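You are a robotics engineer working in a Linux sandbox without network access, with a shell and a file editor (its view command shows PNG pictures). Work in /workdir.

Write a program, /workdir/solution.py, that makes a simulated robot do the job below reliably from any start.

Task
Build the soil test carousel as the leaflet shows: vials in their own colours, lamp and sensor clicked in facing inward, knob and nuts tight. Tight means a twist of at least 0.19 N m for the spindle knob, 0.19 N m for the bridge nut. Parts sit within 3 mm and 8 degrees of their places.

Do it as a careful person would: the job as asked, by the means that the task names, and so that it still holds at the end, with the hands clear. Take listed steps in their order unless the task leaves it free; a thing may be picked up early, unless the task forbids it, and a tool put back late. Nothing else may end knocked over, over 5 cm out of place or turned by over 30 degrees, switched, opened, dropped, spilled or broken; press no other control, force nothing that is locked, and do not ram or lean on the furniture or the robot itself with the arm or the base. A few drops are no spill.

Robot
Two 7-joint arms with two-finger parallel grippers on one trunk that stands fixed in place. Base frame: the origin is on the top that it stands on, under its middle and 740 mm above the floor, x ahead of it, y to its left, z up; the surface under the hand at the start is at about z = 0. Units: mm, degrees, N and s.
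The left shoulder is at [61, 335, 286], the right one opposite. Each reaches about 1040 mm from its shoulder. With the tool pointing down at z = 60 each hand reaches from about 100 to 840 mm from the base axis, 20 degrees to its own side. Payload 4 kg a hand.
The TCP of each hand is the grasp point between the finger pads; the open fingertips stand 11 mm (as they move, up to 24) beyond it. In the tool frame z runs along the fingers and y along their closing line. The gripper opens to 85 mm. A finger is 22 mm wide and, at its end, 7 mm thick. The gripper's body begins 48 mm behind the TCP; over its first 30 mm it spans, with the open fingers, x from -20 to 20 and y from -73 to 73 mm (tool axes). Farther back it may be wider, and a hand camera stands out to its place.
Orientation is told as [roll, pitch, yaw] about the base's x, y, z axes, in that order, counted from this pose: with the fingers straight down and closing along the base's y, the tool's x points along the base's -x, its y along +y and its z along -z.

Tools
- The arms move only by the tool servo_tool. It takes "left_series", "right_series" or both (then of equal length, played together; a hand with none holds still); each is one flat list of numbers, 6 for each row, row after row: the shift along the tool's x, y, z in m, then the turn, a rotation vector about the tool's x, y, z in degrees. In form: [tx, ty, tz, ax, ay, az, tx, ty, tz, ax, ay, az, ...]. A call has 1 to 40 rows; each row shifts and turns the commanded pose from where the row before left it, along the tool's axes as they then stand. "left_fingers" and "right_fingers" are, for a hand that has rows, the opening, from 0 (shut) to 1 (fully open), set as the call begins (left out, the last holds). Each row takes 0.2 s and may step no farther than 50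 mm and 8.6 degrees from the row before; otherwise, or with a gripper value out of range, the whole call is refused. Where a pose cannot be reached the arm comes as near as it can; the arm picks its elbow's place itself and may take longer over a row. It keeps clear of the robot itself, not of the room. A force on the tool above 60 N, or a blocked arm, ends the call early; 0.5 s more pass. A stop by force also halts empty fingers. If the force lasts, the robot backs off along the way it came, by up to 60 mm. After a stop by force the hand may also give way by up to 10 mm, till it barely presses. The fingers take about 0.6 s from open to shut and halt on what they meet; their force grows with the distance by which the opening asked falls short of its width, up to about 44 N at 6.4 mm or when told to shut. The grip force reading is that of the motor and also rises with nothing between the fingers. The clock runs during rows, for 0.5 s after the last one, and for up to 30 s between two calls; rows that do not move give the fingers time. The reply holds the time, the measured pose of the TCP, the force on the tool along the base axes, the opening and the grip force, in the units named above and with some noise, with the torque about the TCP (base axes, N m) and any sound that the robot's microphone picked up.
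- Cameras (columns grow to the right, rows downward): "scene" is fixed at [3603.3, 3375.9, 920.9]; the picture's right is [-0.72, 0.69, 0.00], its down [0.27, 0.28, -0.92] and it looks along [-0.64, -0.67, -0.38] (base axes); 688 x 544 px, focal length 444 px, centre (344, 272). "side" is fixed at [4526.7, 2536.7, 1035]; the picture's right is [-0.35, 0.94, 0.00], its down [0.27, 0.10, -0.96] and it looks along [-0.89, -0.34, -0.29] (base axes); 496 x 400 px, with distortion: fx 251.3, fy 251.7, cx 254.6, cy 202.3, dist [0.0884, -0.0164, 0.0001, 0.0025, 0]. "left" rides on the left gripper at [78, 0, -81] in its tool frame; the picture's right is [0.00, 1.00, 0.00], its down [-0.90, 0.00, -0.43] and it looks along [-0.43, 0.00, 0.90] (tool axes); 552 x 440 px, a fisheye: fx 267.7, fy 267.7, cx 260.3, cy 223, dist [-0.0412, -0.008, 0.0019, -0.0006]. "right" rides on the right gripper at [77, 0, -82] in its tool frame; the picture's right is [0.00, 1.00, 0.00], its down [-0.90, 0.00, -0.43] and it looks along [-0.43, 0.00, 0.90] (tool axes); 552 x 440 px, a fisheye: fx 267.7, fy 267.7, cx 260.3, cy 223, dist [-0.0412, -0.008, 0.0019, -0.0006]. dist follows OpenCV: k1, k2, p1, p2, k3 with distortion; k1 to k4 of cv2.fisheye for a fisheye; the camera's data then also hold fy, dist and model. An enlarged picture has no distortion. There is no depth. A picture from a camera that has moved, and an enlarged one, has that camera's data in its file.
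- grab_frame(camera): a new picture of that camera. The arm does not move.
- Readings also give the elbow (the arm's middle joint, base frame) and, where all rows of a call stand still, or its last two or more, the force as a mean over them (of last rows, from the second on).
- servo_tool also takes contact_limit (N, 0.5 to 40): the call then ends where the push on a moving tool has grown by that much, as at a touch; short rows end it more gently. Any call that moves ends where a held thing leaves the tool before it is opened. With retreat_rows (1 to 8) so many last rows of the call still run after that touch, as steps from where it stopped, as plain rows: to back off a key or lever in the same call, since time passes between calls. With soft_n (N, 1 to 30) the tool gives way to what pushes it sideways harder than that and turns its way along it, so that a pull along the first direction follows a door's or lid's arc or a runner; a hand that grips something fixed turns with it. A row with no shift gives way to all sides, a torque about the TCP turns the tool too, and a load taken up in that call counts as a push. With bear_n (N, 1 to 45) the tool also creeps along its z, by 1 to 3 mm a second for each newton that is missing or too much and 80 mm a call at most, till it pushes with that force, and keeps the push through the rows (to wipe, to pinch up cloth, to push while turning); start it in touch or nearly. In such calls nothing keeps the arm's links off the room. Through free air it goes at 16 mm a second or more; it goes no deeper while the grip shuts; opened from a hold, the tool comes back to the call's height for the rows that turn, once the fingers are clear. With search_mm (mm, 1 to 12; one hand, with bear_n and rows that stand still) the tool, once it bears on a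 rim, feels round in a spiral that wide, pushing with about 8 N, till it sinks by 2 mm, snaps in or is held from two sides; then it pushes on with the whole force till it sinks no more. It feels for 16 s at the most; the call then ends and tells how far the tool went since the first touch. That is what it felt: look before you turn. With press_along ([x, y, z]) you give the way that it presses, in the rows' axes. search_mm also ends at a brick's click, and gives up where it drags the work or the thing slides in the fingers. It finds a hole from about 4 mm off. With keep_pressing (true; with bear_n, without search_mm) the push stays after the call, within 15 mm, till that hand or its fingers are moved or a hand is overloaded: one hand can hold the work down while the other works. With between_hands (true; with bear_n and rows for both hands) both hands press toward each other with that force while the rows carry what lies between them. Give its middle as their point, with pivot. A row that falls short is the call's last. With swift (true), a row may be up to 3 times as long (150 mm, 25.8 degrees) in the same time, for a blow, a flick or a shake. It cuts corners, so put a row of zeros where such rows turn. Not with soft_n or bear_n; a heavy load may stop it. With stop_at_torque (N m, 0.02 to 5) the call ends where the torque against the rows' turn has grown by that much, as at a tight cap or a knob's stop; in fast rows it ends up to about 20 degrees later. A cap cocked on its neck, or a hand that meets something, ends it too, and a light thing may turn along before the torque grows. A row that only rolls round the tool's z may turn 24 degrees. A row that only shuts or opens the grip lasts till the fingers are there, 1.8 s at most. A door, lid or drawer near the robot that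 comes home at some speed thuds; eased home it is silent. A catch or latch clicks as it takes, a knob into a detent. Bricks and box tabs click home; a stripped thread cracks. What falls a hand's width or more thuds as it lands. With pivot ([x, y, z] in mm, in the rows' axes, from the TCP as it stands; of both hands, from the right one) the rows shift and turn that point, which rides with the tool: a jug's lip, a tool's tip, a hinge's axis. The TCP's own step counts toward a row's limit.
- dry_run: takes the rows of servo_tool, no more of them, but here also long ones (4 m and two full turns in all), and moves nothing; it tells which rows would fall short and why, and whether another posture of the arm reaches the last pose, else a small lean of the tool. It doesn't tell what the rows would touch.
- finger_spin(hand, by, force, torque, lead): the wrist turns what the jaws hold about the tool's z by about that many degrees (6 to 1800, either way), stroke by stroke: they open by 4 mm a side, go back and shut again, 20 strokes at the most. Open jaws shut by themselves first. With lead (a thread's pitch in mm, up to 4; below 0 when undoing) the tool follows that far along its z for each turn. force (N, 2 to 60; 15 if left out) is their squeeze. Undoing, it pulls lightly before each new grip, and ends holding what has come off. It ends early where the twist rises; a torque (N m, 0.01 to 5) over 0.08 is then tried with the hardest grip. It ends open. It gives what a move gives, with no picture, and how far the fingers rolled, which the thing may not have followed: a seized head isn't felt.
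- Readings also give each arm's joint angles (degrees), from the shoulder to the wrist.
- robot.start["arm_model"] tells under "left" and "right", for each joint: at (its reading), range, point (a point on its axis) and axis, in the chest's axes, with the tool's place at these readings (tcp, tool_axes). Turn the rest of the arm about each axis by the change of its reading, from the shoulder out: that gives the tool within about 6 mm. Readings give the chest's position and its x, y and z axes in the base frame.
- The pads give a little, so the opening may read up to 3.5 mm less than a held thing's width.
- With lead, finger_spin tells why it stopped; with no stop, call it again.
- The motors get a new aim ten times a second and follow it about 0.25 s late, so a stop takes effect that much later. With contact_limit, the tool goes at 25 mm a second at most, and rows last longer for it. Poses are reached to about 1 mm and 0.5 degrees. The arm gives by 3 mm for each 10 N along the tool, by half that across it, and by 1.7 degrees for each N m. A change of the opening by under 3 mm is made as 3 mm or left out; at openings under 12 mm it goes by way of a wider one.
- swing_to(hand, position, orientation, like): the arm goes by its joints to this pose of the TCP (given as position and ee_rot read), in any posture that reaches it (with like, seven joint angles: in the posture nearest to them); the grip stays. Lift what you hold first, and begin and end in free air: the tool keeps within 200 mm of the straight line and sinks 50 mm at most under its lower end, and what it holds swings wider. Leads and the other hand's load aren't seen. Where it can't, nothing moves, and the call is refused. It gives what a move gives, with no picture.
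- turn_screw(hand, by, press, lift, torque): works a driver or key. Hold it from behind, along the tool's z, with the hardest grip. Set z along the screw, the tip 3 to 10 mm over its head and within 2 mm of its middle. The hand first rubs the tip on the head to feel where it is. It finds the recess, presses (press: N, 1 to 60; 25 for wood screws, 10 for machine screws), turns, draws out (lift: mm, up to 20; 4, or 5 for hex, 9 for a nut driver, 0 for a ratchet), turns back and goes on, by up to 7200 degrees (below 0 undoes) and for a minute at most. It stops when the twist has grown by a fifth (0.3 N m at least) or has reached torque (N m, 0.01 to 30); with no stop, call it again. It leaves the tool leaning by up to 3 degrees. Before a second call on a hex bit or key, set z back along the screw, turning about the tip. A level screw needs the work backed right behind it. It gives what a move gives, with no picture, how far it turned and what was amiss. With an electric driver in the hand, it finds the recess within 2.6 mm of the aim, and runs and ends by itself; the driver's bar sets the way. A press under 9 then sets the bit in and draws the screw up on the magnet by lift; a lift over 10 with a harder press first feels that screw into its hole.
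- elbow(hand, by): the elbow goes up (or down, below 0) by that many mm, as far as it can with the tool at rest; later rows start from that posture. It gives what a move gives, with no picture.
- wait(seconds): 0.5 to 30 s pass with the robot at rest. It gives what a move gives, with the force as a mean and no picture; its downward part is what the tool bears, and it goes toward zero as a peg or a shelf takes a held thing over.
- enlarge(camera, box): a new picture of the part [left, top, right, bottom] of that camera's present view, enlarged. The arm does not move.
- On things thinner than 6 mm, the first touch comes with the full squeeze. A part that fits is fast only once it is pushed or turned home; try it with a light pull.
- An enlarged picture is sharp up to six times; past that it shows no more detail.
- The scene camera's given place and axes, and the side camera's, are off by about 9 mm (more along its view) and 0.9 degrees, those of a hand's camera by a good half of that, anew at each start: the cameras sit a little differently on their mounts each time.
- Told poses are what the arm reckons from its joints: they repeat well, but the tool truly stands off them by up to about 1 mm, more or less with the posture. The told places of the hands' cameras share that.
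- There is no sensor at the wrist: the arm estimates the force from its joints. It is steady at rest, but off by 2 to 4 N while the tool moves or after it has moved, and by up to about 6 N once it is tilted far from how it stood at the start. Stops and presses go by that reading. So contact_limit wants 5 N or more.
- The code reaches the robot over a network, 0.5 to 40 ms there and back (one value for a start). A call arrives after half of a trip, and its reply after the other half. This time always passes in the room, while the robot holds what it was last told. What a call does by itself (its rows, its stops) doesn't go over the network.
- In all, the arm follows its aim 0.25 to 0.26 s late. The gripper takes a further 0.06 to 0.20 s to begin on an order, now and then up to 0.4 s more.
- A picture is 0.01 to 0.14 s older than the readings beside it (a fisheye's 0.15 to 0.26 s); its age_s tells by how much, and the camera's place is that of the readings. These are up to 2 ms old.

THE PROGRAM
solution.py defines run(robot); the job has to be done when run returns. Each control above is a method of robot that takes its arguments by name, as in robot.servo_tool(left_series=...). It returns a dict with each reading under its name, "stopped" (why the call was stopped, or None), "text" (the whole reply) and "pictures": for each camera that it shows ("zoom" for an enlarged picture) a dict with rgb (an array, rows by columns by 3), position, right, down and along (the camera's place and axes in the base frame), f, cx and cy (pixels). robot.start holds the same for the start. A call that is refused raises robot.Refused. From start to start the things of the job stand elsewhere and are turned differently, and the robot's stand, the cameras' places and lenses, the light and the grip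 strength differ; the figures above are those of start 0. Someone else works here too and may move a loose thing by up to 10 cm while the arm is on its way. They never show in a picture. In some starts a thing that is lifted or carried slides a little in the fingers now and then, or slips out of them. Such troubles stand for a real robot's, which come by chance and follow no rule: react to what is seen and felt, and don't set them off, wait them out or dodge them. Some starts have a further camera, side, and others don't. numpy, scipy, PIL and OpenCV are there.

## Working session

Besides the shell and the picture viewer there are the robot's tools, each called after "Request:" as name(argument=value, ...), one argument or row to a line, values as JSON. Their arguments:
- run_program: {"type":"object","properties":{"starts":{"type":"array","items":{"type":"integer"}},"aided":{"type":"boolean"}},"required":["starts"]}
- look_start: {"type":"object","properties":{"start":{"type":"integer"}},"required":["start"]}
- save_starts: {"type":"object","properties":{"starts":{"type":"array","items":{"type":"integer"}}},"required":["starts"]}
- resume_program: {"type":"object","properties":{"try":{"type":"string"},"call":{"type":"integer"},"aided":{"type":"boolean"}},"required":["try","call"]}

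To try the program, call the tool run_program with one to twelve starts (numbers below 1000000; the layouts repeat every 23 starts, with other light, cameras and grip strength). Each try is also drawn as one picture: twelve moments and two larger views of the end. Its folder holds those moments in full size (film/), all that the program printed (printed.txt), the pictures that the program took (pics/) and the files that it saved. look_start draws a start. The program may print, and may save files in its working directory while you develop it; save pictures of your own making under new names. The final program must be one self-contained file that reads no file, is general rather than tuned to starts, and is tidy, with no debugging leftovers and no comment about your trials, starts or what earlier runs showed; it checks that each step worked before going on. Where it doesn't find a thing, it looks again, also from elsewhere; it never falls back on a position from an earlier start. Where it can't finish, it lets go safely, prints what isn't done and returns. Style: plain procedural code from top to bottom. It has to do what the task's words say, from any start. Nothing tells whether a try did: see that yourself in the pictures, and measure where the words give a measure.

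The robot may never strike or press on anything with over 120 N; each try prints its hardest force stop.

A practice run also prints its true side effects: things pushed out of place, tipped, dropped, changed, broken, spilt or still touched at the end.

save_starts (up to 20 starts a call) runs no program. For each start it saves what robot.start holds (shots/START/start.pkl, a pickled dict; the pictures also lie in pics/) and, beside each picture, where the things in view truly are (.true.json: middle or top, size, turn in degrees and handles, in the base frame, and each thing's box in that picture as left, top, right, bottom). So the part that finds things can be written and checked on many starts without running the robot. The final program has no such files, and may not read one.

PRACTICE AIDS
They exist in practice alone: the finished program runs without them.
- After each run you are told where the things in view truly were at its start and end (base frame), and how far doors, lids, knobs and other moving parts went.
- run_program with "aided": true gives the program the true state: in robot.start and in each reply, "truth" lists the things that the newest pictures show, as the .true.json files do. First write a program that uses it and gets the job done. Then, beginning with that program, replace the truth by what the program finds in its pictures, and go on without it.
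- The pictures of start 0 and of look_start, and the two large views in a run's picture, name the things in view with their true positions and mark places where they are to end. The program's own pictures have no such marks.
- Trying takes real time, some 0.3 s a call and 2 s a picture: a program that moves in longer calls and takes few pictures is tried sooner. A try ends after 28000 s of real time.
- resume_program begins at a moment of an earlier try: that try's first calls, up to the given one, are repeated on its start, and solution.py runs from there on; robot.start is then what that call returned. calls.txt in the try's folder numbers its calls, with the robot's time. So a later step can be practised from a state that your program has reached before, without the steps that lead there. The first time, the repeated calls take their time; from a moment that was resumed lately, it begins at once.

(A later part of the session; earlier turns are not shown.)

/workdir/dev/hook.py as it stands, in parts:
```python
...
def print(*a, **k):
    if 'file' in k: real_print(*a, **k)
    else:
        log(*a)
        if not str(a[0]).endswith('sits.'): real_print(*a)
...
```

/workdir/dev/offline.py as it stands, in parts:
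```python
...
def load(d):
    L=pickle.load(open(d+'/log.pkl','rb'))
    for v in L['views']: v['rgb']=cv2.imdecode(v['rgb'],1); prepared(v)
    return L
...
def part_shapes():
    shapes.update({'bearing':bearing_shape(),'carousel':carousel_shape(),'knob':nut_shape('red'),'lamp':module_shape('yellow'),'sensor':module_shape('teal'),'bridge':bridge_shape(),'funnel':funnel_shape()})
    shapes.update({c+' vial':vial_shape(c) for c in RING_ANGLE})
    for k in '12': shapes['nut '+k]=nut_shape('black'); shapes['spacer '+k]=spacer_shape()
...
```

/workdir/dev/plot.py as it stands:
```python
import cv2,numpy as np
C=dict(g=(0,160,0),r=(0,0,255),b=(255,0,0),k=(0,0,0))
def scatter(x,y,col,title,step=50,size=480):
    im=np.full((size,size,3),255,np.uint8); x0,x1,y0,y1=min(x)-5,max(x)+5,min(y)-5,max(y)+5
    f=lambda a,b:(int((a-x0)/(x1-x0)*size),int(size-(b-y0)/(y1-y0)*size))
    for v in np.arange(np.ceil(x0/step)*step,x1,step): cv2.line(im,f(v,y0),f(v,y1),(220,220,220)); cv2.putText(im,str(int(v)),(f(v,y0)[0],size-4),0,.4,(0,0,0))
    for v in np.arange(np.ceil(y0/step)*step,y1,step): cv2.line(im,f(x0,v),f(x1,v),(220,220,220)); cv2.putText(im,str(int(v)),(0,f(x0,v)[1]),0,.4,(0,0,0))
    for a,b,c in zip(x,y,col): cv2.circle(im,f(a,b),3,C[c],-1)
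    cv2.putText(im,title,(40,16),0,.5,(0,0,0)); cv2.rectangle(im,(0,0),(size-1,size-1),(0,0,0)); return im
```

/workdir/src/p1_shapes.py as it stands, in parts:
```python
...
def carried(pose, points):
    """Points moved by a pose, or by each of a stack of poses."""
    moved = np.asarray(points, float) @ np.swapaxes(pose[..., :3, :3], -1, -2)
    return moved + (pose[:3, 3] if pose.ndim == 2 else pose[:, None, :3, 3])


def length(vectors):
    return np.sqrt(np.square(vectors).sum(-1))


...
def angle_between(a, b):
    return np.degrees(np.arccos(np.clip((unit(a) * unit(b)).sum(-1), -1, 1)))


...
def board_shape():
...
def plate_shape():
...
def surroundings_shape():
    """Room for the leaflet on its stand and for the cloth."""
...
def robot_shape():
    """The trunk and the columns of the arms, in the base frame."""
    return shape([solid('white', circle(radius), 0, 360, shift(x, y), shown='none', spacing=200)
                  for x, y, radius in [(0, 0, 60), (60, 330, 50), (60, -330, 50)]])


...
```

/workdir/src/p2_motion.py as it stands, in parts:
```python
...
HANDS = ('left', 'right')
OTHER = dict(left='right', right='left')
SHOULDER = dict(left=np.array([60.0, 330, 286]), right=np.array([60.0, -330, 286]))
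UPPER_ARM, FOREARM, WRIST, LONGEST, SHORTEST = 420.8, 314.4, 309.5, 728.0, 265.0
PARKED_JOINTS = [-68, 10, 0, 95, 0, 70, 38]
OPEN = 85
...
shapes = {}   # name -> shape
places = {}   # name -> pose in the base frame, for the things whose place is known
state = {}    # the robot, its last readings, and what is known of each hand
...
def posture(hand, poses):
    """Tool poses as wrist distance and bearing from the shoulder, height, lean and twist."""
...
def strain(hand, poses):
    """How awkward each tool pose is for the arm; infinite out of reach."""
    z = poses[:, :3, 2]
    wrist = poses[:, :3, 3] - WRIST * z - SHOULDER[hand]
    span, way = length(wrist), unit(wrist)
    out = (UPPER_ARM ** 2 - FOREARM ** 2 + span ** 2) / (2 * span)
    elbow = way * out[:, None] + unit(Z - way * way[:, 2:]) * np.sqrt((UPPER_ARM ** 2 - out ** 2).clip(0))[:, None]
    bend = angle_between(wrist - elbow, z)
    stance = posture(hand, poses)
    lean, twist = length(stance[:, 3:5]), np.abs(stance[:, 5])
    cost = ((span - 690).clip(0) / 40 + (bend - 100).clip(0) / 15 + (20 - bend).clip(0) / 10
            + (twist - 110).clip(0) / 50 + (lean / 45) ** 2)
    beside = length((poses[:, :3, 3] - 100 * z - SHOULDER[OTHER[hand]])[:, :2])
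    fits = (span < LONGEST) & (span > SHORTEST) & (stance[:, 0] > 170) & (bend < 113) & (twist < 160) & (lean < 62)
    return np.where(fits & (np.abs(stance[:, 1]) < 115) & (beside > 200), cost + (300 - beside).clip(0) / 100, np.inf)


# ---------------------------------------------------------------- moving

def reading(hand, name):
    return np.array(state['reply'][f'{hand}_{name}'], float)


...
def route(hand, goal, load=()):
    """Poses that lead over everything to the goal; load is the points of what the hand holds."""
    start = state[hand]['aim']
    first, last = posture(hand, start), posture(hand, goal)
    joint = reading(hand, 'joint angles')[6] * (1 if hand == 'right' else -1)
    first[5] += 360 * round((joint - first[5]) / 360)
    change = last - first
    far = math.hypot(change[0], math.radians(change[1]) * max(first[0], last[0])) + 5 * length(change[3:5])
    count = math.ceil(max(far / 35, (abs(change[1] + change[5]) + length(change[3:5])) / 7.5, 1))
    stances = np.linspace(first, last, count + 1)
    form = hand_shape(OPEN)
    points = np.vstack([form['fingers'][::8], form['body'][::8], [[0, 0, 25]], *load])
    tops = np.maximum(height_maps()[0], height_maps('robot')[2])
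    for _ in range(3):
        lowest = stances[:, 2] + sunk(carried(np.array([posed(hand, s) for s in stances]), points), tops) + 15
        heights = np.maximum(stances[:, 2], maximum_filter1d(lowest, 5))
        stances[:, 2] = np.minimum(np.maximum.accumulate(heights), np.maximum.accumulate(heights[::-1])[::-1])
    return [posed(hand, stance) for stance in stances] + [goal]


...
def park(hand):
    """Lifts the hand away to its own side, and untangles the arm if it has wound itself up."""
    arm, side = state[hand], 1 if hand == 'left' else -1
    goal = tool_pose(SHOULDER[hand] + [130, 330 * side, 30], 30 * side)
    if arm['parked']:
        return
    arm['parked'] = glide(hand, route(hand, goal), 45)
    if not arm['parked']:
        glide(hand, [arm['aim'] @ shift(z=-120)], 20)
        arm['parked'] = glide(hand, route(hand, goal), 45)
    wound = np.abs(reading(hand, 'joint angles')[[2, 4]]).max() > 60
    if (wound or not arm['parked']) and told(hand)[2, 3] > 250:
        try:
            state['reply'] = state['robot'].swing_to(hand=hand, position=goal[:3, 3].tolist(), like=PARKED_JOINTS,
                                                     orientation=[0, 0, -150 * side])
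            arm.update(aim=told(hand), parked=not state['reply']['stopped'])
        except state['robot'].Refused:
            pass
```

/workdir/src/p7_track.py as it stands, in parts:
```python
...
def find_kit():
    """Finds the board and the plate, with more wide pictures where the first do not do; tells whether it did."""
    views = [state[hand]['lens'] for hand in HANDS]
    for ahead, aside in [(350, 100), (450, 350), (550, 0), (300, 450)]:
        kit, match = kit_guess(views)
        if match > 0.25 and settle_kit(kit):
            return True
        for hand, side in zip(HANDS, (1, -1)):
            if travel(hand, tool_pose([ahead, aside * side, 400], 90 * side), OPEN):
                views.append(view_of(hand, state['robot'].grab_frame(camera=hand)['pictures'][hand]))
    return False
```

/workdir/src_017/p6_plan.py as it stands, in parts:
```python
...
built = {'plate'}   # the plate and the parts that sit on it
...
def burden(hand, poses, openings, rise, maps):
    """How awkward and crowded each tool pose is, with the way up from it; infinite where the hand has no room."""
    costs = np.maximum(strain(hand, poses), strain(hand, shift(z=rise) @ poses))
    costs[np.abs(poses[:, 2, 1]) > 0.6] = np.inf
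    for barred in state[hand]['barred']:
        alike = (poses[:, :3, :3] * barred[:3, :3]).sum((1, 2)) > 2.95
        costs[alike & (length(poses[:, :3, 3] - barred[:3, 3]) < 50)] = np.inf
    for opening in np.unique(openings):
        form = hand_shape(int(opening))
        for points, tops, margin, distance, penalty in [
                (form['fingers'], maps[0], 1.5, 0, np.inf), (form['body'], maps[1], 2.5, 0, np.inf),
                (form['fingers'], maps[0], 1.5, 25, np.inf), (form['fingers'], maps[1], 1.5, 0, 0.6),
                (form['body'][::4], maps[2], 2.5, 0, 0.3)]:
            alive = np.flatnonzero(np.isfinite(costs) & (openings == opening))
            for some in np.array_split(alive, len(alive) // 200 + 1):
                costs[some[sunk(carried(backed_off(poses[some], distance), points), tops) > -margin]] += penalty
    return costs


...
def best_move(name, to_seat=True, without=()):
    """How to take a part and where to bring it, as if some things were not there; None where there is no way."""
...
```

View /workdir/pics/m.png

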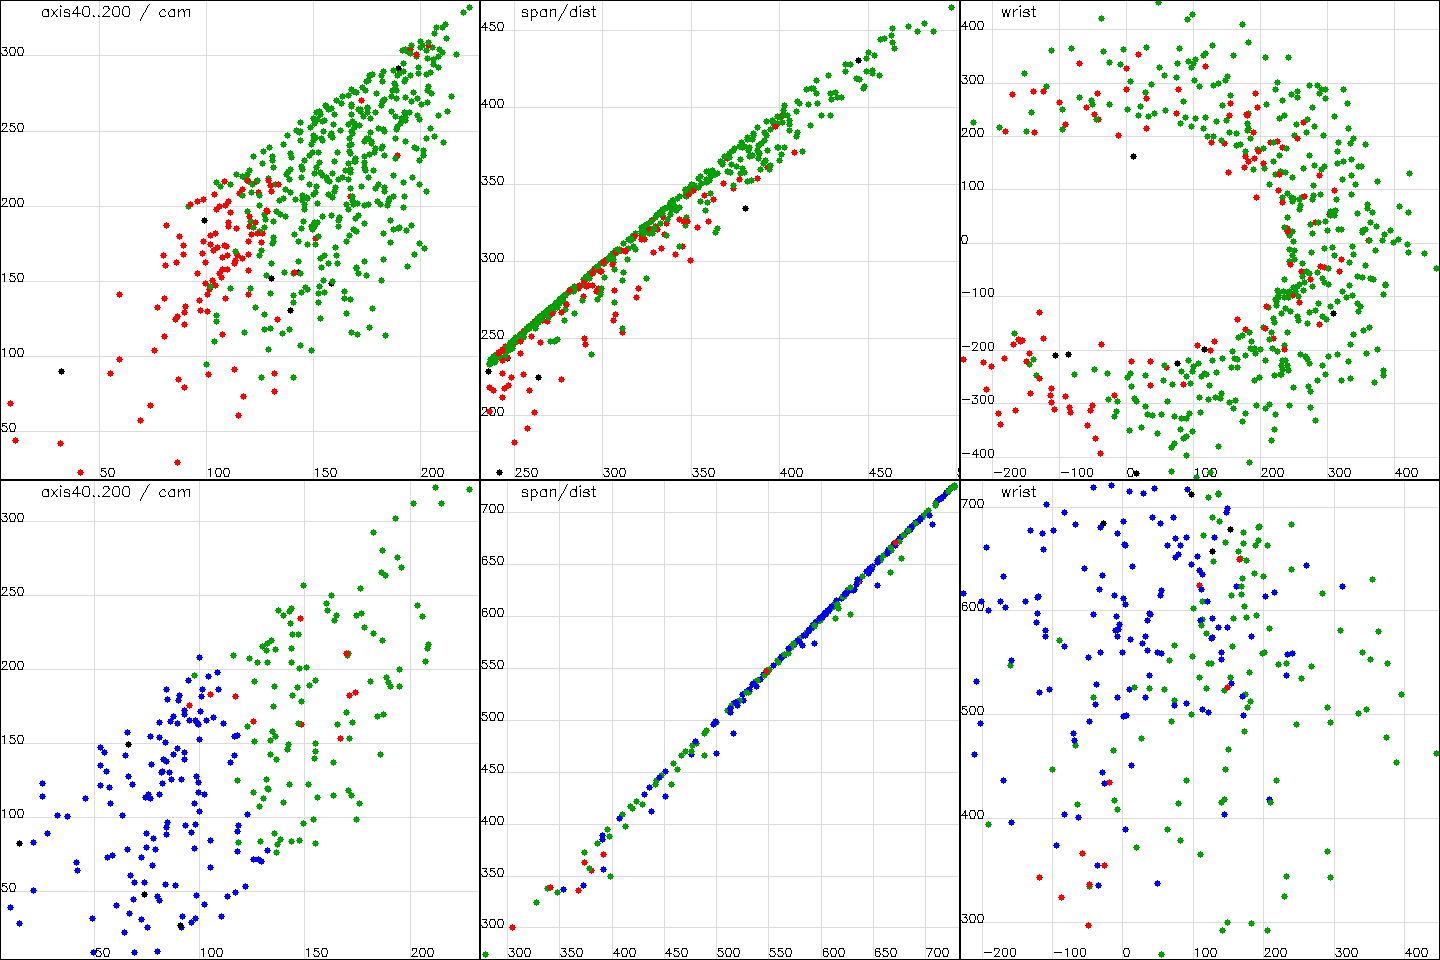

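```bash
cd /workdir; cat > dev/a1.py <<'E'
import sys,pickle,re,collections
exec(open('src/p1_shapes.py').read()+open('src/p2_motion.py').read())
from plot import scatter
out=pickle.load(open('runs/021_start56/probe.pkl','rb'))
rows=[]
for row,hand in enumerate(HANDS):
    o=[x for x in out if x[0]==hand]
    P=np.array([x[1] for x in o]); st=posture(hand,P)
    keep=(st[:,1]>-90)&(st[:,1]<115) if hand=='left' else st[:,1]<85
    o=[x for x,k in zip(o,keep) if k]; P=P[keep]; st=st[keep]
    col=np.array(['g' if 'every' in x[3] else 'r' if 'body' in x[3] else 'b' if 'other arm' in x[3] else 'k' for x in o])
    bad=col!='g'
    d=lambda p:length((carried(P,[p])[:,0]-SHOULDER['left'])[:,:2])
    res=[]
    for t in range(-20,200,10):
        for w in (0,20,40,60):
            v=np.minimum(d([0,w,-t]),d([0,-w,-t]))
            for th in range(40,180,2): res.append((((v<th)!=bad).sum(),t,w,th))
    res.sort(); print(hand,len(o),bad.sum(),res[:8])
    _,t,w,th=res[0]; v=np.minimum(d([0,w,-t]),d([0,-w,-t]))
    lean=length(st[:,3:5])
    rows.append(np.hstack([scatter(v,d([78,0,-100]),col,f'{t} {w} / cam',20),scatter(v,lean,col,'v/lean',20),scatter(v,P[:,2,3]-P[:,2,2]*t,col,'v/height',20)]))
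    for x,vv,s in zip(o,v,st):
        if 'every' not in x[3] and vv>th+8: print(int(vv),s.round(),x[3][28:130])
cv2.imwrite('pics/m.png',np.vstack(rows))
E
python dev/a1.py
```

```text
left 466 79 [(np.int64(16), 40, 40, 96), (np.int64(17), 40, 20, 106), (np.int64(18), 30, 40, 90), (np.int64(19), 30, 40, 94), (np.int64(19), 40, 40, 94), (np.int64(19), 40, 40, 98), (np.int64(19), 50, 40, 100), (np.int64(20), 20, 40, 88)]
122 [237. -71.  27. -20. -47. 146.] row 12, 13 (row 12: joint 4, 7 at its end (1 is at the shoulder); short by 17.0 mm and 5.0 degrees; an
180 [431. -88.  37.   2. -63. -41.] row 11, 12, 13, 14 (row 11: joint 6 at its end (1 is at the shoulder); short by 8.0 mm and 1.0 degrees
106 [ 163.   87.   26.  -10.   74. -130.] row 10, 11, 12, 13, 14 (row 10: joint 4 at its end (1 is at the shoulder); short by 24.0 mm and 4.0 de
130 [246. 101.  40. -33.  35. 119.] row 13, 14 (row 13: the arm would meet the robot's body; short by 8.0 mm and 1.0 degrees; no clear pos
110 [241.  43.  42.  14.  40. 147.] row 13, 14 (row 13: the arm would meet the robot's body; short by 95.0 mm and 3.0 degrees; no clear po
right 152 54 [(np.int64(8), 60, 0, 124), (np.int64(9), 50, 0, 124), (np.int64(9), 60, 0, 126), (np.int64(9), 70, 0, 132), (np.int64(10), 40, 0, 124), (np.int64(10), 50, 0, 122), (np.int64(10), 50, 0, 126), (np.int64(10), 60, 0, 122)]
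133 [562.  85.  24. -15.  -7. 106.]  row 13, 14 (row 13: the arm would meet the other arm; short by 121.0 mm and 4.0 degrees; another post
134 [599.  77.  25.   3.  -5. 104.]  row 13, 14 (row 13: the arm would meet the other arm; short by 116.0 mm and 6.0 degrees; another post
154 [659.  83.  27. -15.  13. 155.]  row 13, 14 (row 13: the arm would meet the other arm; short by 6.0 mm and 2.0 degrees; no clear postu
133 [517.  77.  36.   1. -18.  67.]  row 13, 14 (row 13: the arm would meet the other arm; short by 114.0 mm and 4.0 degrees; no clear pos
```

View /workdir/pics/m.png

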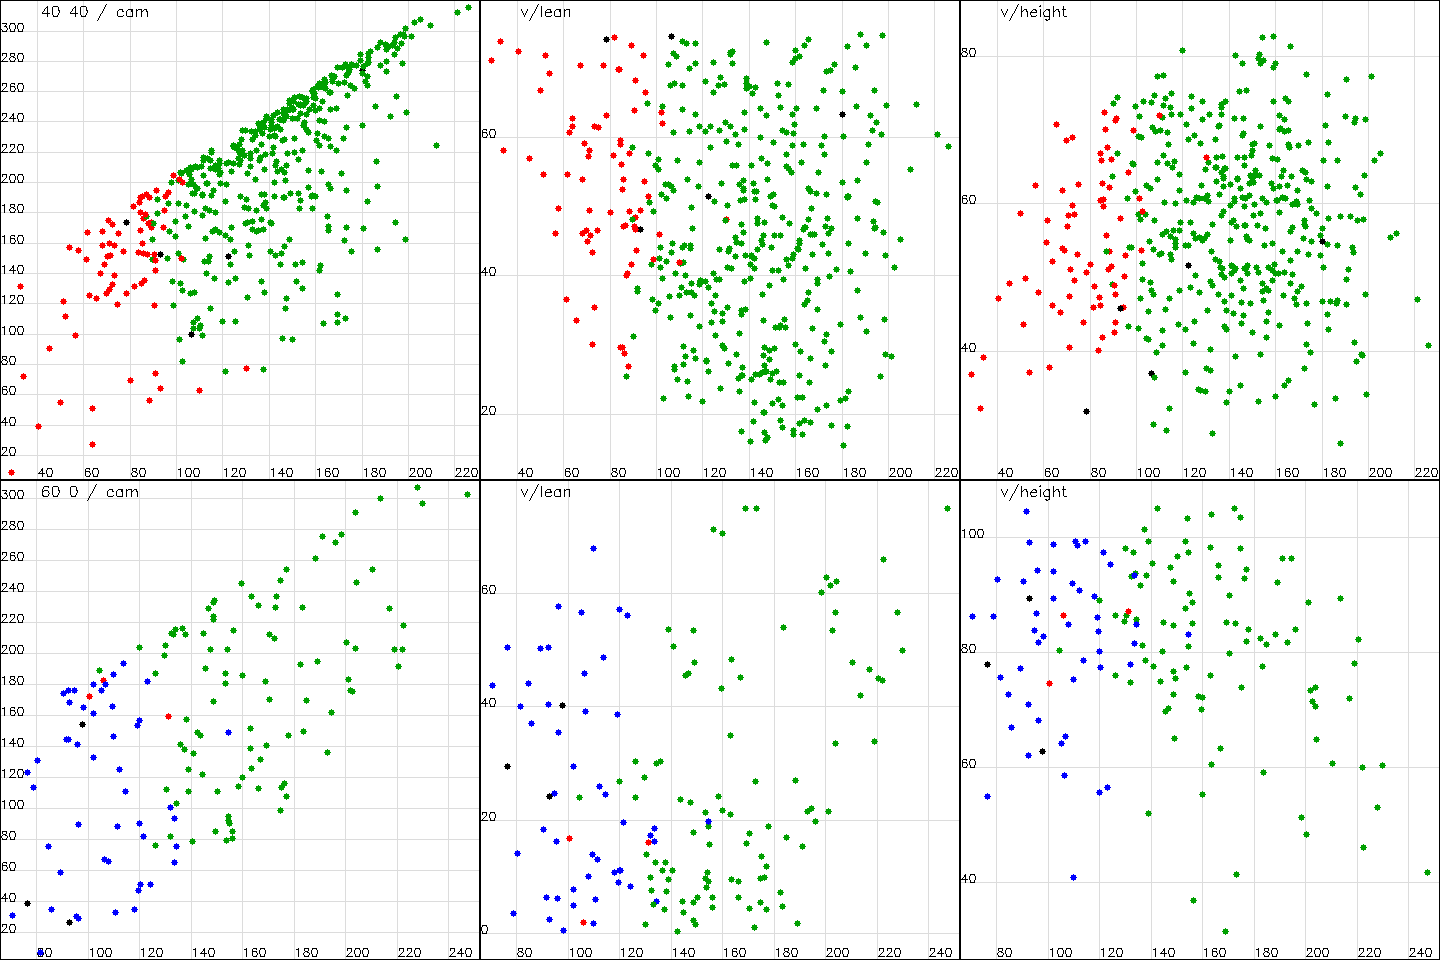

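```bash
cd /workdir; cat dev/hook.py dev/offline.py; ls dev; ls runs/020_start56/states runs/020_start59/states | tr '\n' ' '; tail -5 runs/020_start56/log.txt | cut -c1-200
```

```text
# ================================================================ development hooks
import pickle, time, os, traceback
LOG = open('log.txt', 'w', buffering=1)
CALLS = [0]
np.set_printoptions(suppress=True, linewidth=200, precision=2)
def log(*a): print(f"[{CALLS[0]} {state['reply']['time_s']:.0f}s]", *a, file=LOG)
def kit(p):
    q = inverse(places['plate']) @ p
    return f"({q[0,3]:.1f},{q[1,3]:.1f},{q[2,3]:.1f} t{angle_between(q[:3,2],Z):.1f})"
class Spy:
    def __init__(self, robot): self.robot = robot; self.start = robot.start; self.Refused = robot.Refused
    def __getattr__(self, tool):
        def call(**kw):
            rep = getattr(self.robot, tool)(**kw)
            CALLS[0] += 1
            if tool == 'dry_run':
                if 'fall short' in rep['text']: log('DRY', rep['text'][:300].replace('\n', ' | '))
            elif tool == 'swing_to': log('SWING', kw['hand'], rep[kw['hand'] + '_joint angles'], rep['stopped'])
            elif tool in ('servo_tool', 'finger_spin'):
                h = kw.get('hand') or ('left' if 'left_series' in kw else 'right')
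                opt = {k: v for k, v in kw.items() if 'series' not in k and k not in ('press_along', 'hand') and 'fingers' not in k}
                extra = [l for l in rep['text'].split('\n') if 'joints allow' not in l and 'stops so far' not in l and not l.startswith(('stopped', 'left_', 'right_', 'chest', 'time_s'))]
                if opt or extra or who2() == 'press_home' or rep['stopped'] or kw.get(h + '_fingers') == 0:
                    p = inverse(places['plate']) @ [*rep[h + '_position'], 1] if 'plate' in places else [0, 0, 0]
                    log('   ', h[0], opt, np.round(p[:3], 1), rep[h + '_ee_rot'], 'F', rep[h + '_ft_force'], 'w', rep[h + '_width'], (rep['stopped'] or '')[:110].replace('the force on the tool changed by as much as was asked; the commanded pose now l', 'F~'), ' | '.join(extra)[:300])
            return rep
        return call
def spy(name, after=None, before=None):
    inner = globals()[name]
    def outer(*a, **k):
        if before: before(*a, **k)
        r = inner(*a, **k)
        if after: after(r, *a, **k)
        return r
    globals()[name] = outer
def lean_of(p): return round(float(angle_between(p[:3, 2], -Z)))
def who():
    import sys
    f = sys._getframe(3)
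    return f.f_code.co_name
def who2():
    import sys
    return sys._getframe(3).f_code.co_name
def keep(view, tag, **more):
    os.makedirs('views', exist_ok=True)
    pickle.dump(dict(view={k: v for k, v in view.items() if k not in ('smooth', 'cells', 'known', 'covered', 'rgb')}, rgb=cv2.imencode('.png', view['rgb'])[1], places=dict(places), **more), open(f'views/{view.get("call", 0):04d}_{tag}.pkl', 'wb'))
def after_fit(r, form, pose, views, *a, **k):
    w = who()
    if w == 'settle_kit': log('  kit fit', f'{r[1]:.0f}/{r[2]:.0f}')
    if w in ('drift_of', 'seen_goal', 'follow_plate'):
        d = carried(r[0], form['centre']) - carried(pose, form['centre'])
        ax = views[0]['tool'][:3, :3]
        log('  fit', w, f'{r[1]:.0f}/{r[2]:.0f}', 'd', (d @ ax if w != 'follow_plate' else d).round(2), 'rot', (turn_of(r[0] @ inverse(pose)) @ ax).round(1))
        if w != 'follow_plate': keep(views[0], w, pose=pose, name=next(n for n in shapes if shapes[n] is form))
LAST = [None]
def after_grasp(r, hand, name, grasp):
    v = LAST[0]; pads = shift(z=tip_of(v['opening']) - 10); q = inverse(pads) @ inverse(r) @ grasp @ pads
    _, b, c = fitted(shapes[name], v['tool'] @ inverse(r), [v], [], (0.7,), (0.01,) * 6)
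    log(f'  grasp {name} {b:.0f}/{c:.0f} x{q[0,3]:.1f} y{q[1,3]:.1f} z{q[2,3]:.1f} a{turn_of(q)[1]:.1f}')
    keep(v, 'measured_grasp', pose=v['tool'] @ inverse(grasp), name=name)
def after_snap(v, *a, **k): v['call'] = CALLS[0]; LAST[0] = v
def after_search(r, name, centres, views, hint=None):
    log('  search', name, len(views), 'None' if r[0] is None else kit(r[0]), np.round(r[1], 2), round(r[2], 1))
    if hint is not None:
        for v in views: keep(v, 'examine', pose=hint, name=name, found=r[0])
def checkpoint(move):
    os.makedirs('states', exist_ok=True)
    pickle.dump(dict(places=dict(places), built=set(built), fastened=set(fastened), arms={h: {k: state[h][k] for k in ('mount', 'aim', 'parked', 'barred')} for h in HANDS}), open(f'states/{CALLS[0]}.pkl', 'wb'))
    g = move['grasp']
    log('MOVE', move['name'], move['hand'], move['kind'], f"cost {move['cost']:.1f} lean {lean_of(move['tool'])}/{lean_of(move['goal'] @ g)} w{move['width']}/{move['opening']} grasp {g[:3,3].round(1)} from {kit(places[move['name']])} to {kit(move['goal'])} cpu {time.process_time():.0f}")
def after_kit(r):
    pickle.dump({h: {k: state[h][k] for k in ('lens', 'colours')} for h in HANDS}, open('cameras.pkl', 'wb'))
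    for h in HANDS: log('mount', h, state[h]['mount'][:3, 3], turn_of(state[h]['mount']))
    log('plate', places['plate'][:3, 3], turn_of(places['plate']), 'board', places['board'][:3, 3])
spy('measured_grasp', after_grasp); spy('press_home', None, lambda name: log('PRESS', name)); spy('retighten', None, lambda name: log('RETIGHTEN', name)); spy('seen_goal', lambda r, *a: log('  goal', kit(r))); spy('fitted', after_fit); spy('snap', after_snap); spy('search', after_search); spy('carry_out', None, checkpoint); spy('find_kit', after_kit)
spy('insert', lambda r, hand, name, grasp, goal, rise: log('  insert', name, r, kit(told(hand) @ inverse(grasp))))
spy('misfit', lambda r, name: r[1] < 15 and who() == 'sits' and log('  misfit', name, np.round(r[1:], 1)))
spy('kit_guess', lambda r, v: log('guess', r[0][:2, 3], turn_of(r[0])[2], round(r[1], 2)))
spy('bar', lambda r, hand, pose: log('  BAR', hand, kit(pose)))
spy('find', None, lambda names, near=None: any(n not in places for n in names) and log('FIND', [n for n in names if n not in places][:3], near))
real_run = run
real_print = print
def print(*a, **k):
    if 'file' in k: real_print(*a, **k)
    else:
        log(*a)
        if not str(a[0]).endswith('sits.'): real_print(*a)
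def run(robot):
    try:
        if RESUME: resumed(Spy(robot))
        else: real_run(Spy(robot))
    except Exception:
        log(traceback.format_exc()); real_print(traceback.format_exc()[-600:])
    real_print('calls', CALLS[0], 'time', state['reply']['time_s'], 'cpu', round(time.process_time()), 'MB', __import__('resource').getrusage(0).ru_maxrss // 1024)
def restore(robot):
    folder, call = RESUME[:2]
    CALLS[0] = call
    S = pickle.load(open(f'{folder}/states/{call}.pkl', 'rb')); C = pickle.load(open(f'{RESUME[2] if len(RESUME) > 2 else folder}/cameras.pkl', 'rb'))
    real_view = view_of
    globals()['view_of'] = lambda *a: None
    robot.start = dict(robot.start, pictures=dict(left=0, right=0))
    prepare(robot)
    globals()['view_of'] = real_view
    for h in HANDS: state[h].update(C[h]); state[h].update(S['arms'][h]); state[h].setdefault('balked', 0)
    places.update(S['places']); built.update(S['built']); fastened.update(S.get('fastened', built))
def resumed(robot):
    restore(robot)
    for step in STEPS:
        if not do_step(step) or UNTIL in step: break
    for hand in HANDS: park(hand)
RESUME = None
UNTIL = None
import sys, pickle, glob, json, time, os
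for f in sorted(glob.glob('/workdir/src/p*.py')): exec(compile(open(f).read(), f, 'exec'))
def truth_kit(s):
    T=[]
    for f in glob.glob(f'/workdir/shots/{s%23}/pics/*.true.json'): T+=json.load(open(f))['things']
    b=[t for t in T if t['name']=='funnel bridge'][0]
    return shift(*b['centre'][:2])@turn((b['yaw']-90)*Z)@shift(12.5,-228)
def sheet(ims,out='/workdir/pics/m.png',width=2200):
    rows=[[]]
    for i in ims:
        if sum(k.shape[1] for k in rows[-1])+i.shape[1]>width: rows.append([])
        rows[-1].append(i)
    W=np.zeros((sum(max(k.shape[0] for k in r) for r in rows),width,3),np.uint8);y=0
    for r in rows:
        x=0
        for k in r: W[y:y+k.shape[0],x:x+k.shape[1]]=k;x+=k.shape[1]
        y+=max(k.shape[0] for k in r)
    cv2.imwrite(out,W[...,::-1])
def prepared(v):
    v['smooth']=cv2.GaussianBlur(np.float32(v['rgb']),(0,0),.8); v['cells']=colour_cells(v['smooth']); return v
def load(d):
    L=pickle.load(open(d+'/log.pkl','rb'))
    for v in L['views']: v['rgb']=cv2.imdecode(v['rgb'],1); prepared(v)
    return L
DATA=sorted(glob.glob('/workdir/runs/011_*')+glob.glob('/workdir/runs/012_*'),key=lambda d:int(d.split('start')[1]))
def setup(L):
    for h in HANDS: state[h]=dict(mount=STILL)
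    places.clear()
    shapes.update(board=board_shape(), plate=plate_shape(), surroundings=surroundings_shape(), robot=robot_shape())
    places.update(robot=STILL,board=L['kit'],plate=L['kit'],surroundings=L['kit'])
    for h in HANDS: state[h]['colours']=colour_tables([v for v in L['views'] if v['hand']==h and v['tag'] in ('plate','survey')])
def overlay(view,things,scale=1.0,others=None,crop=None):
    im=cv2.resize(view['rgb'],None,fx=scale,fy=scale,interpolation=cv2.INTER_CUBIC if scale>1 else cv2.INTER_AREA)
    for form,pose in things:
        e=visible_edges(view,form,pose,[t for t in things if t[0] is not form] if others is None else others)
        for u in pixels(view,carried(pose,e[0])): cv2.circle(im,tuple(np.round(((u+.5)*scale-.5)*16).astype(int)),14,(255,0,255),-1,cv2.LINE_AA,4)
    return im
def brief(p): return np.r_[p[:3,3],turn_of(p)].round(2)
np.set_printoptions(suppress=True,linewidth=200)
NAMES={'spindle bearing':'bearing','vial carousel':'carousel','spindle knob':'knob','test lamp':'lamp','colour sensor':'sensor','long spacer0':'spacer 1','long spacer1':'spacer 2','funnel bridge':'bridge','feed funnel':'funnel','bridge nut0':'nut 1','bridge nut1':'nut 2',**{c+' vial':c+' vial' for c in RING_ANGLE}}
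def part_shapes():
    shapes.update({'bearing':bearing_shape(),'carousel':carousel_shape(),'knob':nut_shape('red'),'lamp':module_shape('yellow'),'sensor':module_shape('teal'),'bridge':bridge_shape(),'funnel':funnel_shape()})
    shapes.update({c+' vial':vial_shape(c) for c in RING_ANGLE})
    for k in '12': shapes['nut '+k]=nut_shape('black'); shapes['spacer '+k]=spacer_shape()
def calibrated(d):
    C=pickle.load(open('/workdir/dev/cal.pkl','rb')); L=load(d); setup(L); places.update(C[d][0]); part_shapes()
    for h in HANDS: state[h]['mount']=C[d][1][h]
    return L
a1.py
ba.py
ba2.pkl
ba2.py
ba3.py
c1.py
c2.py
c3.py
cal.pkl
close0.pkl
close1.pkl
close10.pkl
close12.pkl
close13.pkl
close14.pkl
close19.pkl
close2.pkl
close20.pkl
close3.pkl
close4.pkl
close5.pkl
close7.pkl
close8.pkl
col.pkl
e1.py
e2.py
g1.py
g2.py
g3.py
g4.py
g5.py
g6.py
g7.py
g8.py
hook.py
k1.py
m29.npy
m52.npy
m6.npy
mk.sh
mont.py
offline.py
p1.py
plot.py
s1.py
show.sh
sum.py
survey0.pkl
survey1.pkl
survey10.pkl
survey12.pkl
survey13.pkl
survey14.pkl
survey19.pkl
survey2.pkl
survey20.pkl
survey3.pkl
survey4.pkl
survey5.pkl
survey7.pkl
survey8.pkl
t1.py
t10.py
t11.py
t12.py
t13.py
t14.py
t15.py
t16.py
t2.py
t3.py
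t4.py
t5.py
t6.py
t7.py
t8.py
t9.py
u1.py
u2.py
u3.py
u4.py
u5.py
u6.py
v1.py
v2.py
v3.py
v4.py
x1.py
x2.py
x3.py
x4.py
x5.py
x6.py
x7.py
x8.py
xlib.py
runs/020_start56/states: 181.pkl 236.pkl 262.pkl 288.pkl 320.pkl 352.pkl 379.pkl 408.pkl 437.pkl 468.pkl 469.pkl  runs/020_start59/states: 1026.pkl 180.pkl 210.pkl 270.pkl 298.pkl 325.pkl 361.pkl 392.pkl 424.pkl 452.pkl 484.pkl 507.pkl 534.pkl 700.pkl 733.pkl 760.pkl 783.pkl 811.pkl 837.pkl 887.pkl 915.pkl 944.pkl 989.pkl [618 1225s]   search green vial 2 (172.0,353.6,7.0 t87.9) [0.77 0.7 ] 22.0
[623 1234s]   search green vial 2 (171.9,353.5,7.4 t88.2) [0.77 0.7 ] 23.5
[628 1244s]   search green vial 2 (171.9,353.7,7.1 t88.0) [0.79 0.7 ] 28.0
[633 1253s]   search green vial 2 (171.8,353.6,7.3 t88.2) [0.79 0.7 ] 21.8
[634 1257s] Not done: green vial, lamp, sensor, spacer 1, spacer 2, bridge, nut 1, nut 2, funnel.
```

```bash
cd /workdir; python - <<'E'
import re
p='src/p2_motion.py'; s=open(p).read()
old=s[s.index("    beside = length((poses"):s.index("\n\n# ---------------------------------------------------------------- moving")]
new='''    own, other = (length((carried(poses, KNUCKLES) - SHOULDER[side])[..., :2]).min(1) for side in (hand, OTHER[hand]))
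    cost += (112 - own).clip(0) / 8 + (270 - other).clip(0) / 100
    fits = (span < LONGEST) & (span > SHORTEST) & (stance[:, 0] > 170) & (bend < 113) & (twist < 160) & (lean < 70)
    clear = (own > 90) & (other > np.interp(poses[:, 2, 3], (100, 200), (110, 170)))
    return np.where(fits & clear & (stance[:, 1] * SIDE[hand] > -90) & (stance[:, 1] * SIDE[hand] < 120), cost, np.inf)
'''
s=s.replace(old,new)
s=s.replace("    cost = ((span - 690).clip(0) / 40 + (bend","    cost = ((span - 690).clip(0) / 40 + (280 - span).clip(0) / 40 + (bend")
s=s.replace("(bend - 100).clip(0) / 15 + (20 - bend).clip(0) / 10\n            + (twist","(bend - 100).clip(0) / 15\n            + (20 - bend).clip(0) / 10 + (twist")
s=s.replace("""    arm, side = state[hand], 1 if hand == 'left' else -1
""","""    arm, side = state[hand], SIDE[hand]
""").replace("joint = reading(hand, 'joint angles')[6] * (1 if hand == 'right' else -1)","joint = -reading(hand, 'joint angles')[6] * SIDE[hand]")
open(p,'w').write(s)
p='src/p1_shapes.py'; s=open(p).read()
s=s.replace("728.0, 265.0","728.0, 240.0").replace("OTHER = dict(left='right', right='left')\n","OTHER = dict(left='right', right='left')\nSIDE = dict(left=1, right=-1)\n")
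s=s.replace("PARKED_JOINTS =","KNUCKLES = [(0, -40, -40), (0, 40, -40), (55, 0, -100)]   # what comes nearest to a column, in the tool's frame\nPARKED_JOINTS =")
open(p,'w').write(s)
p='src/p7_track.py'; s=open(p).read()
s=s.replace("""        for hand, side in zip(HANDS, (1, -1)):
""","""        for hand, side in SIDE.items():
""")
open(p,'w').write(s)
p='src/p6_plan.py'; s=open(p).read()
s=s.replace("""    costs[np.abs(poses[:, 2, 1]) > 0.6] = np.inf
""","""    askew = np.abs(poses[:, 2, 1])
    costs += np.where(askew < 0.8, 10 * (askew - 0.55).clip(0), np.inf)
""")
s=s.replace("> 2.95\n        costs[alike & (length(poses[:, :3, 3] - barred[:3, 3]) < 50)]","> 2.975\n        costs[alike & (length(poses[:, :3, 3] - barred[:3, 3]) < 30)]")
open(p,'w').write(s)
E
grep -n "strain\|SHORTEST\|SHOULDER" src/p3_camera.py src/p5_search.py src/p4_vision.py
cat > dev/a2.py <<'E'
exec(open('/workdir/dev/offline.py').read())
def load_state(folder,call,bars=False):
    S=pickle.load(open(f'/workdir/runs/{folder}/states/{call}.pkl','rb'))
    shapes.update(board=board_shape(), plate=plate_shape(), surroundings=surroundings_shape(), robot=robot_shape()); part_shapes()
    places.clear(); places.update(S['places']); built.clear(); built.update(S['built'])
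    for h in HANDS: state[h]=dict(S['arms'][h]); state[h]['barred']=state[h]['barred'] if bars else []
def own_of(h,t): return length((carried(t[None], KNUCKLES) - SHOULDER[h])[..., :2]).round()[0]
def tell(m):
    if not m: print('   None'); return
    print('  ',m['name'],m['hand'],m['kind'],round(m['cost'],1),'w',m['width'],m['opening'],'grasp',m['grasp'][:3,3].round(),'stance',posture(m['hand'],m['tool']).round(),'own',own_of(m['hand'],m['tool']),'askew',round(m['tool'][2,1],2),'goal',m['goal'][:3,3].round(),'tilt',round(angle_between(m['goal'][:3,2],Z)))
if __name__=='__main__':
    load_state('020_start56',468); print(places['green vial'].round(2))
    for k in range(6):
        t=time.time(); m=best_move('green vial'); tell(m); print(round(time.time()-t,1))
        if not m: break
        state[m['hand']]['barred'].append(m['tool'])
E
OMP_NUM_THREADS=1 timeout 500 python dev/a2.py
```

```text
src/p3_camera.py:71:    home = unit((SHOULDER[hand] - centre)[:2])
src/p3_camera.py:78:    return poses, np.where(free, strain(hand, poses), np.inf)
[[ -0.74  -0.66  -0.14 146.89]
 [ -0.08  -0.11   0.99 360.9 ]
 [ -0.67   0.74   0.03   8.51]
 [  0.     0.     0.     1.  ]]Traceback (most recent call last):
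  File "/workdir/dev/a2.py", line 14, in <module>
    t=time.time(); m=best_move('green vial'); tell(m); print(round(time.time()-t,1))
                     ~~~~~~~~~^^^^^^^^^^^^^^
  File "/workdir/src/p6_plan.py", line 205, in best_move
    ways = {hand: picks(hand, name, maps) for hand in HANDS}
                  ~~~~~^^^^^^^^^^^^^^^^^^
  File "/workdir/src/p6_plan.py", line 95, in picks
    costs = np.array([burden(hand, poses.reshape(-1, 4, 4), np.tile(widths + play, len(poses)), 60, maps) + extra
                      ~~~~~~^^^^^^^^^^^^^^^^^^^^^^^^^^^^^^^^^^^^^^^^^^^^^^^^^^^^^^^^^^^^^^^^^^^^^^^^^^^^^
  File "/workdir/src/p6_plan.py", line 73, in burden
    costs = np.maximum(strain(hand, poses), strain(hand, shift(z=rise) @ poses))
                       ~~~~~~^^^^^^^^^^^^^
  File "/workdir/src/p2_motion.py", line 87, in strain
    own, other = (length((carried(poses, KNUCKLES) - SHOULDER[side])[..., :2]).min(1) for side in (hand, OTHER[hand]))
    ^^^^^^^^^^
  File "/workdir/src/p2_motion.py", line 87, in <genexpr>
    own, other = (length((carried(poses, KNUCKLES) - SHOULDER[side])[..., :2]).min(1) for side in (hand, OTHER[hand]))
                                         ^^^^^^^^
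NameError: name 'KNUCKLES' is not defined
```

```bash
cd /workdir; python - <<'E'
p='src/p2_motion.py'; s=open(p).read()
s=s.replace("728.0, 265.0","728.0, 240.0").replace("OTHER = dict(left='right', right='left')\n","OTHER = dict(left='right', right='left')\nSIDE = dict(left=1, right=-1)\n")
s=s.replace("PARKED_JOINTS =","KNUCKLES = [(0, -40, -40), (0, 40, -40), (55, 0, -100)]   # what comes nearest to a column, in the tool's frame\nPARKED_JOINTS =")
open(p,'w').write(s)
E
OMP_NUM_THREADS=1 timeout 500 python dev/a2.py; sed -n 55,132p src/p3_camera.py
```

```text
[[ -0.74  -0.66  -0.14 146.89]
 [ -0.08  -0.11   0.99 360.9 ]
 [ -0.67   0.74   0.03   8.51]
 [  0.     0.     0.     1.  ]]
   green vial left upright 6.0 w 18 33 grasp [-18.   0.  60.] stance [277.  79.  28.  -5.  36.  19.] own [113. 165. 203.] askew -0.0 goal [590. 308.  10.] tilt 0
1.1
   green vial left upright 9.0 w 18 33 grasp [19.  0. 57.] stance [ 240.   76.   30.   -4.   28. -158.] own [161. 107. 117.] askew 0.0 goal [700. 148.  10.] tilt 0
0.9
   None
0.8
def snap(hand, centre, half):
    """An enlarged picture of the space within half of the centre."""
    lens = state[hand]['lens']
    whole = dict(lens, pose=told(hand) @ inverse(lens['tool']) @ lens['pose'])
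    eye = eye_of(whole)
    middle = pixels(whole, centre)
    radius = max(46, lens['f'] * math.atan2(half, length(centre - eye[:3, 3])))
    size = lens['rgb'].shape[1::-1]
    middle = middle.clip(40, np.array(size) - 40)
    box = [*np.maximum(middle - radius, 0), *np.minimum(middle + radius, size)]
    reply = state['robot'].enlarge(camera=hand, box=[int(round(value)) for value in box])
    return view_of(hand, reply['pictures']['zoom'])


def viewpoints(hand, centre, distance):
    """Tool poses from which the camera sees the centre clear of the fingers, and their costs."""
    home = unit((SHOULDER[hand] - centre)[:2])
    leans = [(0, 0), *(22 * turn(k * 45 * Z)[:2, 0] for k in range(8)), 35 * home, 50 * home]
    poses = np.array([tool_pose(centre, heading, lean) @ shift(-35, 0, 81 - distance)
                      for lean in leans for heading in range(0, 360, 30)])
    form = hand_shape(OPEN)
    points = np.vstack([form['fingers'][::8], form['body'][::8]])
    free = sunk(carried(poses, points), height_maps()[2]) < -15
    return poses, np.where(free, strain(hand, poses), np.inf)


def look(hands, centre, half, distance, earlier=(), wish=None):
    """A picture of a place, from a side unlike those of the earlier views; None out of reach."""
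    choices = []
    for hand in hands:
        poses, costs = viewpoints(hand, centre, distance)
        for pose, cost in zip(poses[np.isfinite(costs)], costs[np.isfinite(costs)]):
            eye = carried(pose, [78, 0, -81])
            cost += 0.7 * state[hand]['parked'] + apart(pose, state[hand]['aim'])[1] / 400
            for view in earlier:
                cost += 3 * max(0, 1 - angle_between(eye - centre, view['pose'][:3, 3] - centre) / 45) ** 2
                cost += max(0, 1 - angle_between(pose[:3, 0], view['tool'][:3, 0]) / 120) * (view['hand'] == hand)
            choices.append((cost + (wish(eye) if wish else 0), len(choices), hand, pose))
    for _, _, hand, pose in sorted(choices)[:6]:
        if travel(hand, pose, OPEN):
            return snap(hand, centre, half)
    return None


# ---------------------------------------------------------------- finding the kit

def kit_guess(views):
    """The kit's pose from wide pictures, by the blue mat on the green table, and how well it matches."""
    cell, reach = 6, 1300
    axis = np.arange(-reach, reach + 1, cell)
    ground = np.stack([*np.meshgrid(axis, axis, indexing='ij'), np.full((len(axis),) * 2, MAT_TOP)], -1)
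    signs, seen = np.zeros((*ground.shape[:2], 2), np.float32), np.zeros(ground.shape[:2], np.float32)
    for view in views:
        spots = pixels(view, ground)
        rgb = sampled(np.float32(view['rgb']), spots)
        red, green, blue = np.moveaxis(np.log(rgb + 8), -1, 0)
        way = unit(ground - view['pose'][:3, 3])
        good = (rgb.max(-1) > 60) & (rgb[..., 0] < 250) & (way[..., 2] < -0.4) & in_frame(view, spots)
        mat = ((blue - red - 0.04) / 0.08).clip(-1, 1) * (green - blue < 0.1) - (green - blue >= 0.1)
        wood = ((red - blue - 0.3) / 0.15).clip(0, 1)
        signs += np.stack([mat, wood], -1) * good[..., None]
        seen += good
    signs /= np.maximum(seen, 1)[..., None]

    x, y = np.meshgrid(*[np.arange(-450, 451, cell)] * 2, indexing='ij')
    def inside(a, b, middle_x, middle_y=0):
        return (np.abs(x - middle_x) < a) & (np.abs(y - middle_y) < b)
    racks = sum(inside(19, 19, a, b) for a in (67.5, 127.5) for b in (150, 205, 260))
    mat = 2.0 * inside(155, 352, 12.5) - inside(195, 392, 12.5) - 2 * inside(75, 97.5, -4) - 2 * racks
    pattern = np.float32(np.stack([mat, 4 * racks], -1))
    best = (-np.inf, None)
    for angle in range(0, 360, 3):
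        spin = cv2.getRotationMatrix2D((75, 75), angle, 1)
        match = cv2.matchTemplate(signs, cv2.warpAffine(pattern, spin, x.shape), cv2.TM_CCORR)
        _, score, _, (column, row) = cv2.minMaxLoc(match)
        if score > best[0]:
            best = (score, shift(axis[row + 75], axis[column + 75]) @ turn(angle * Z))
    return best[1], best[0] / np.abs(mat).sum()
```

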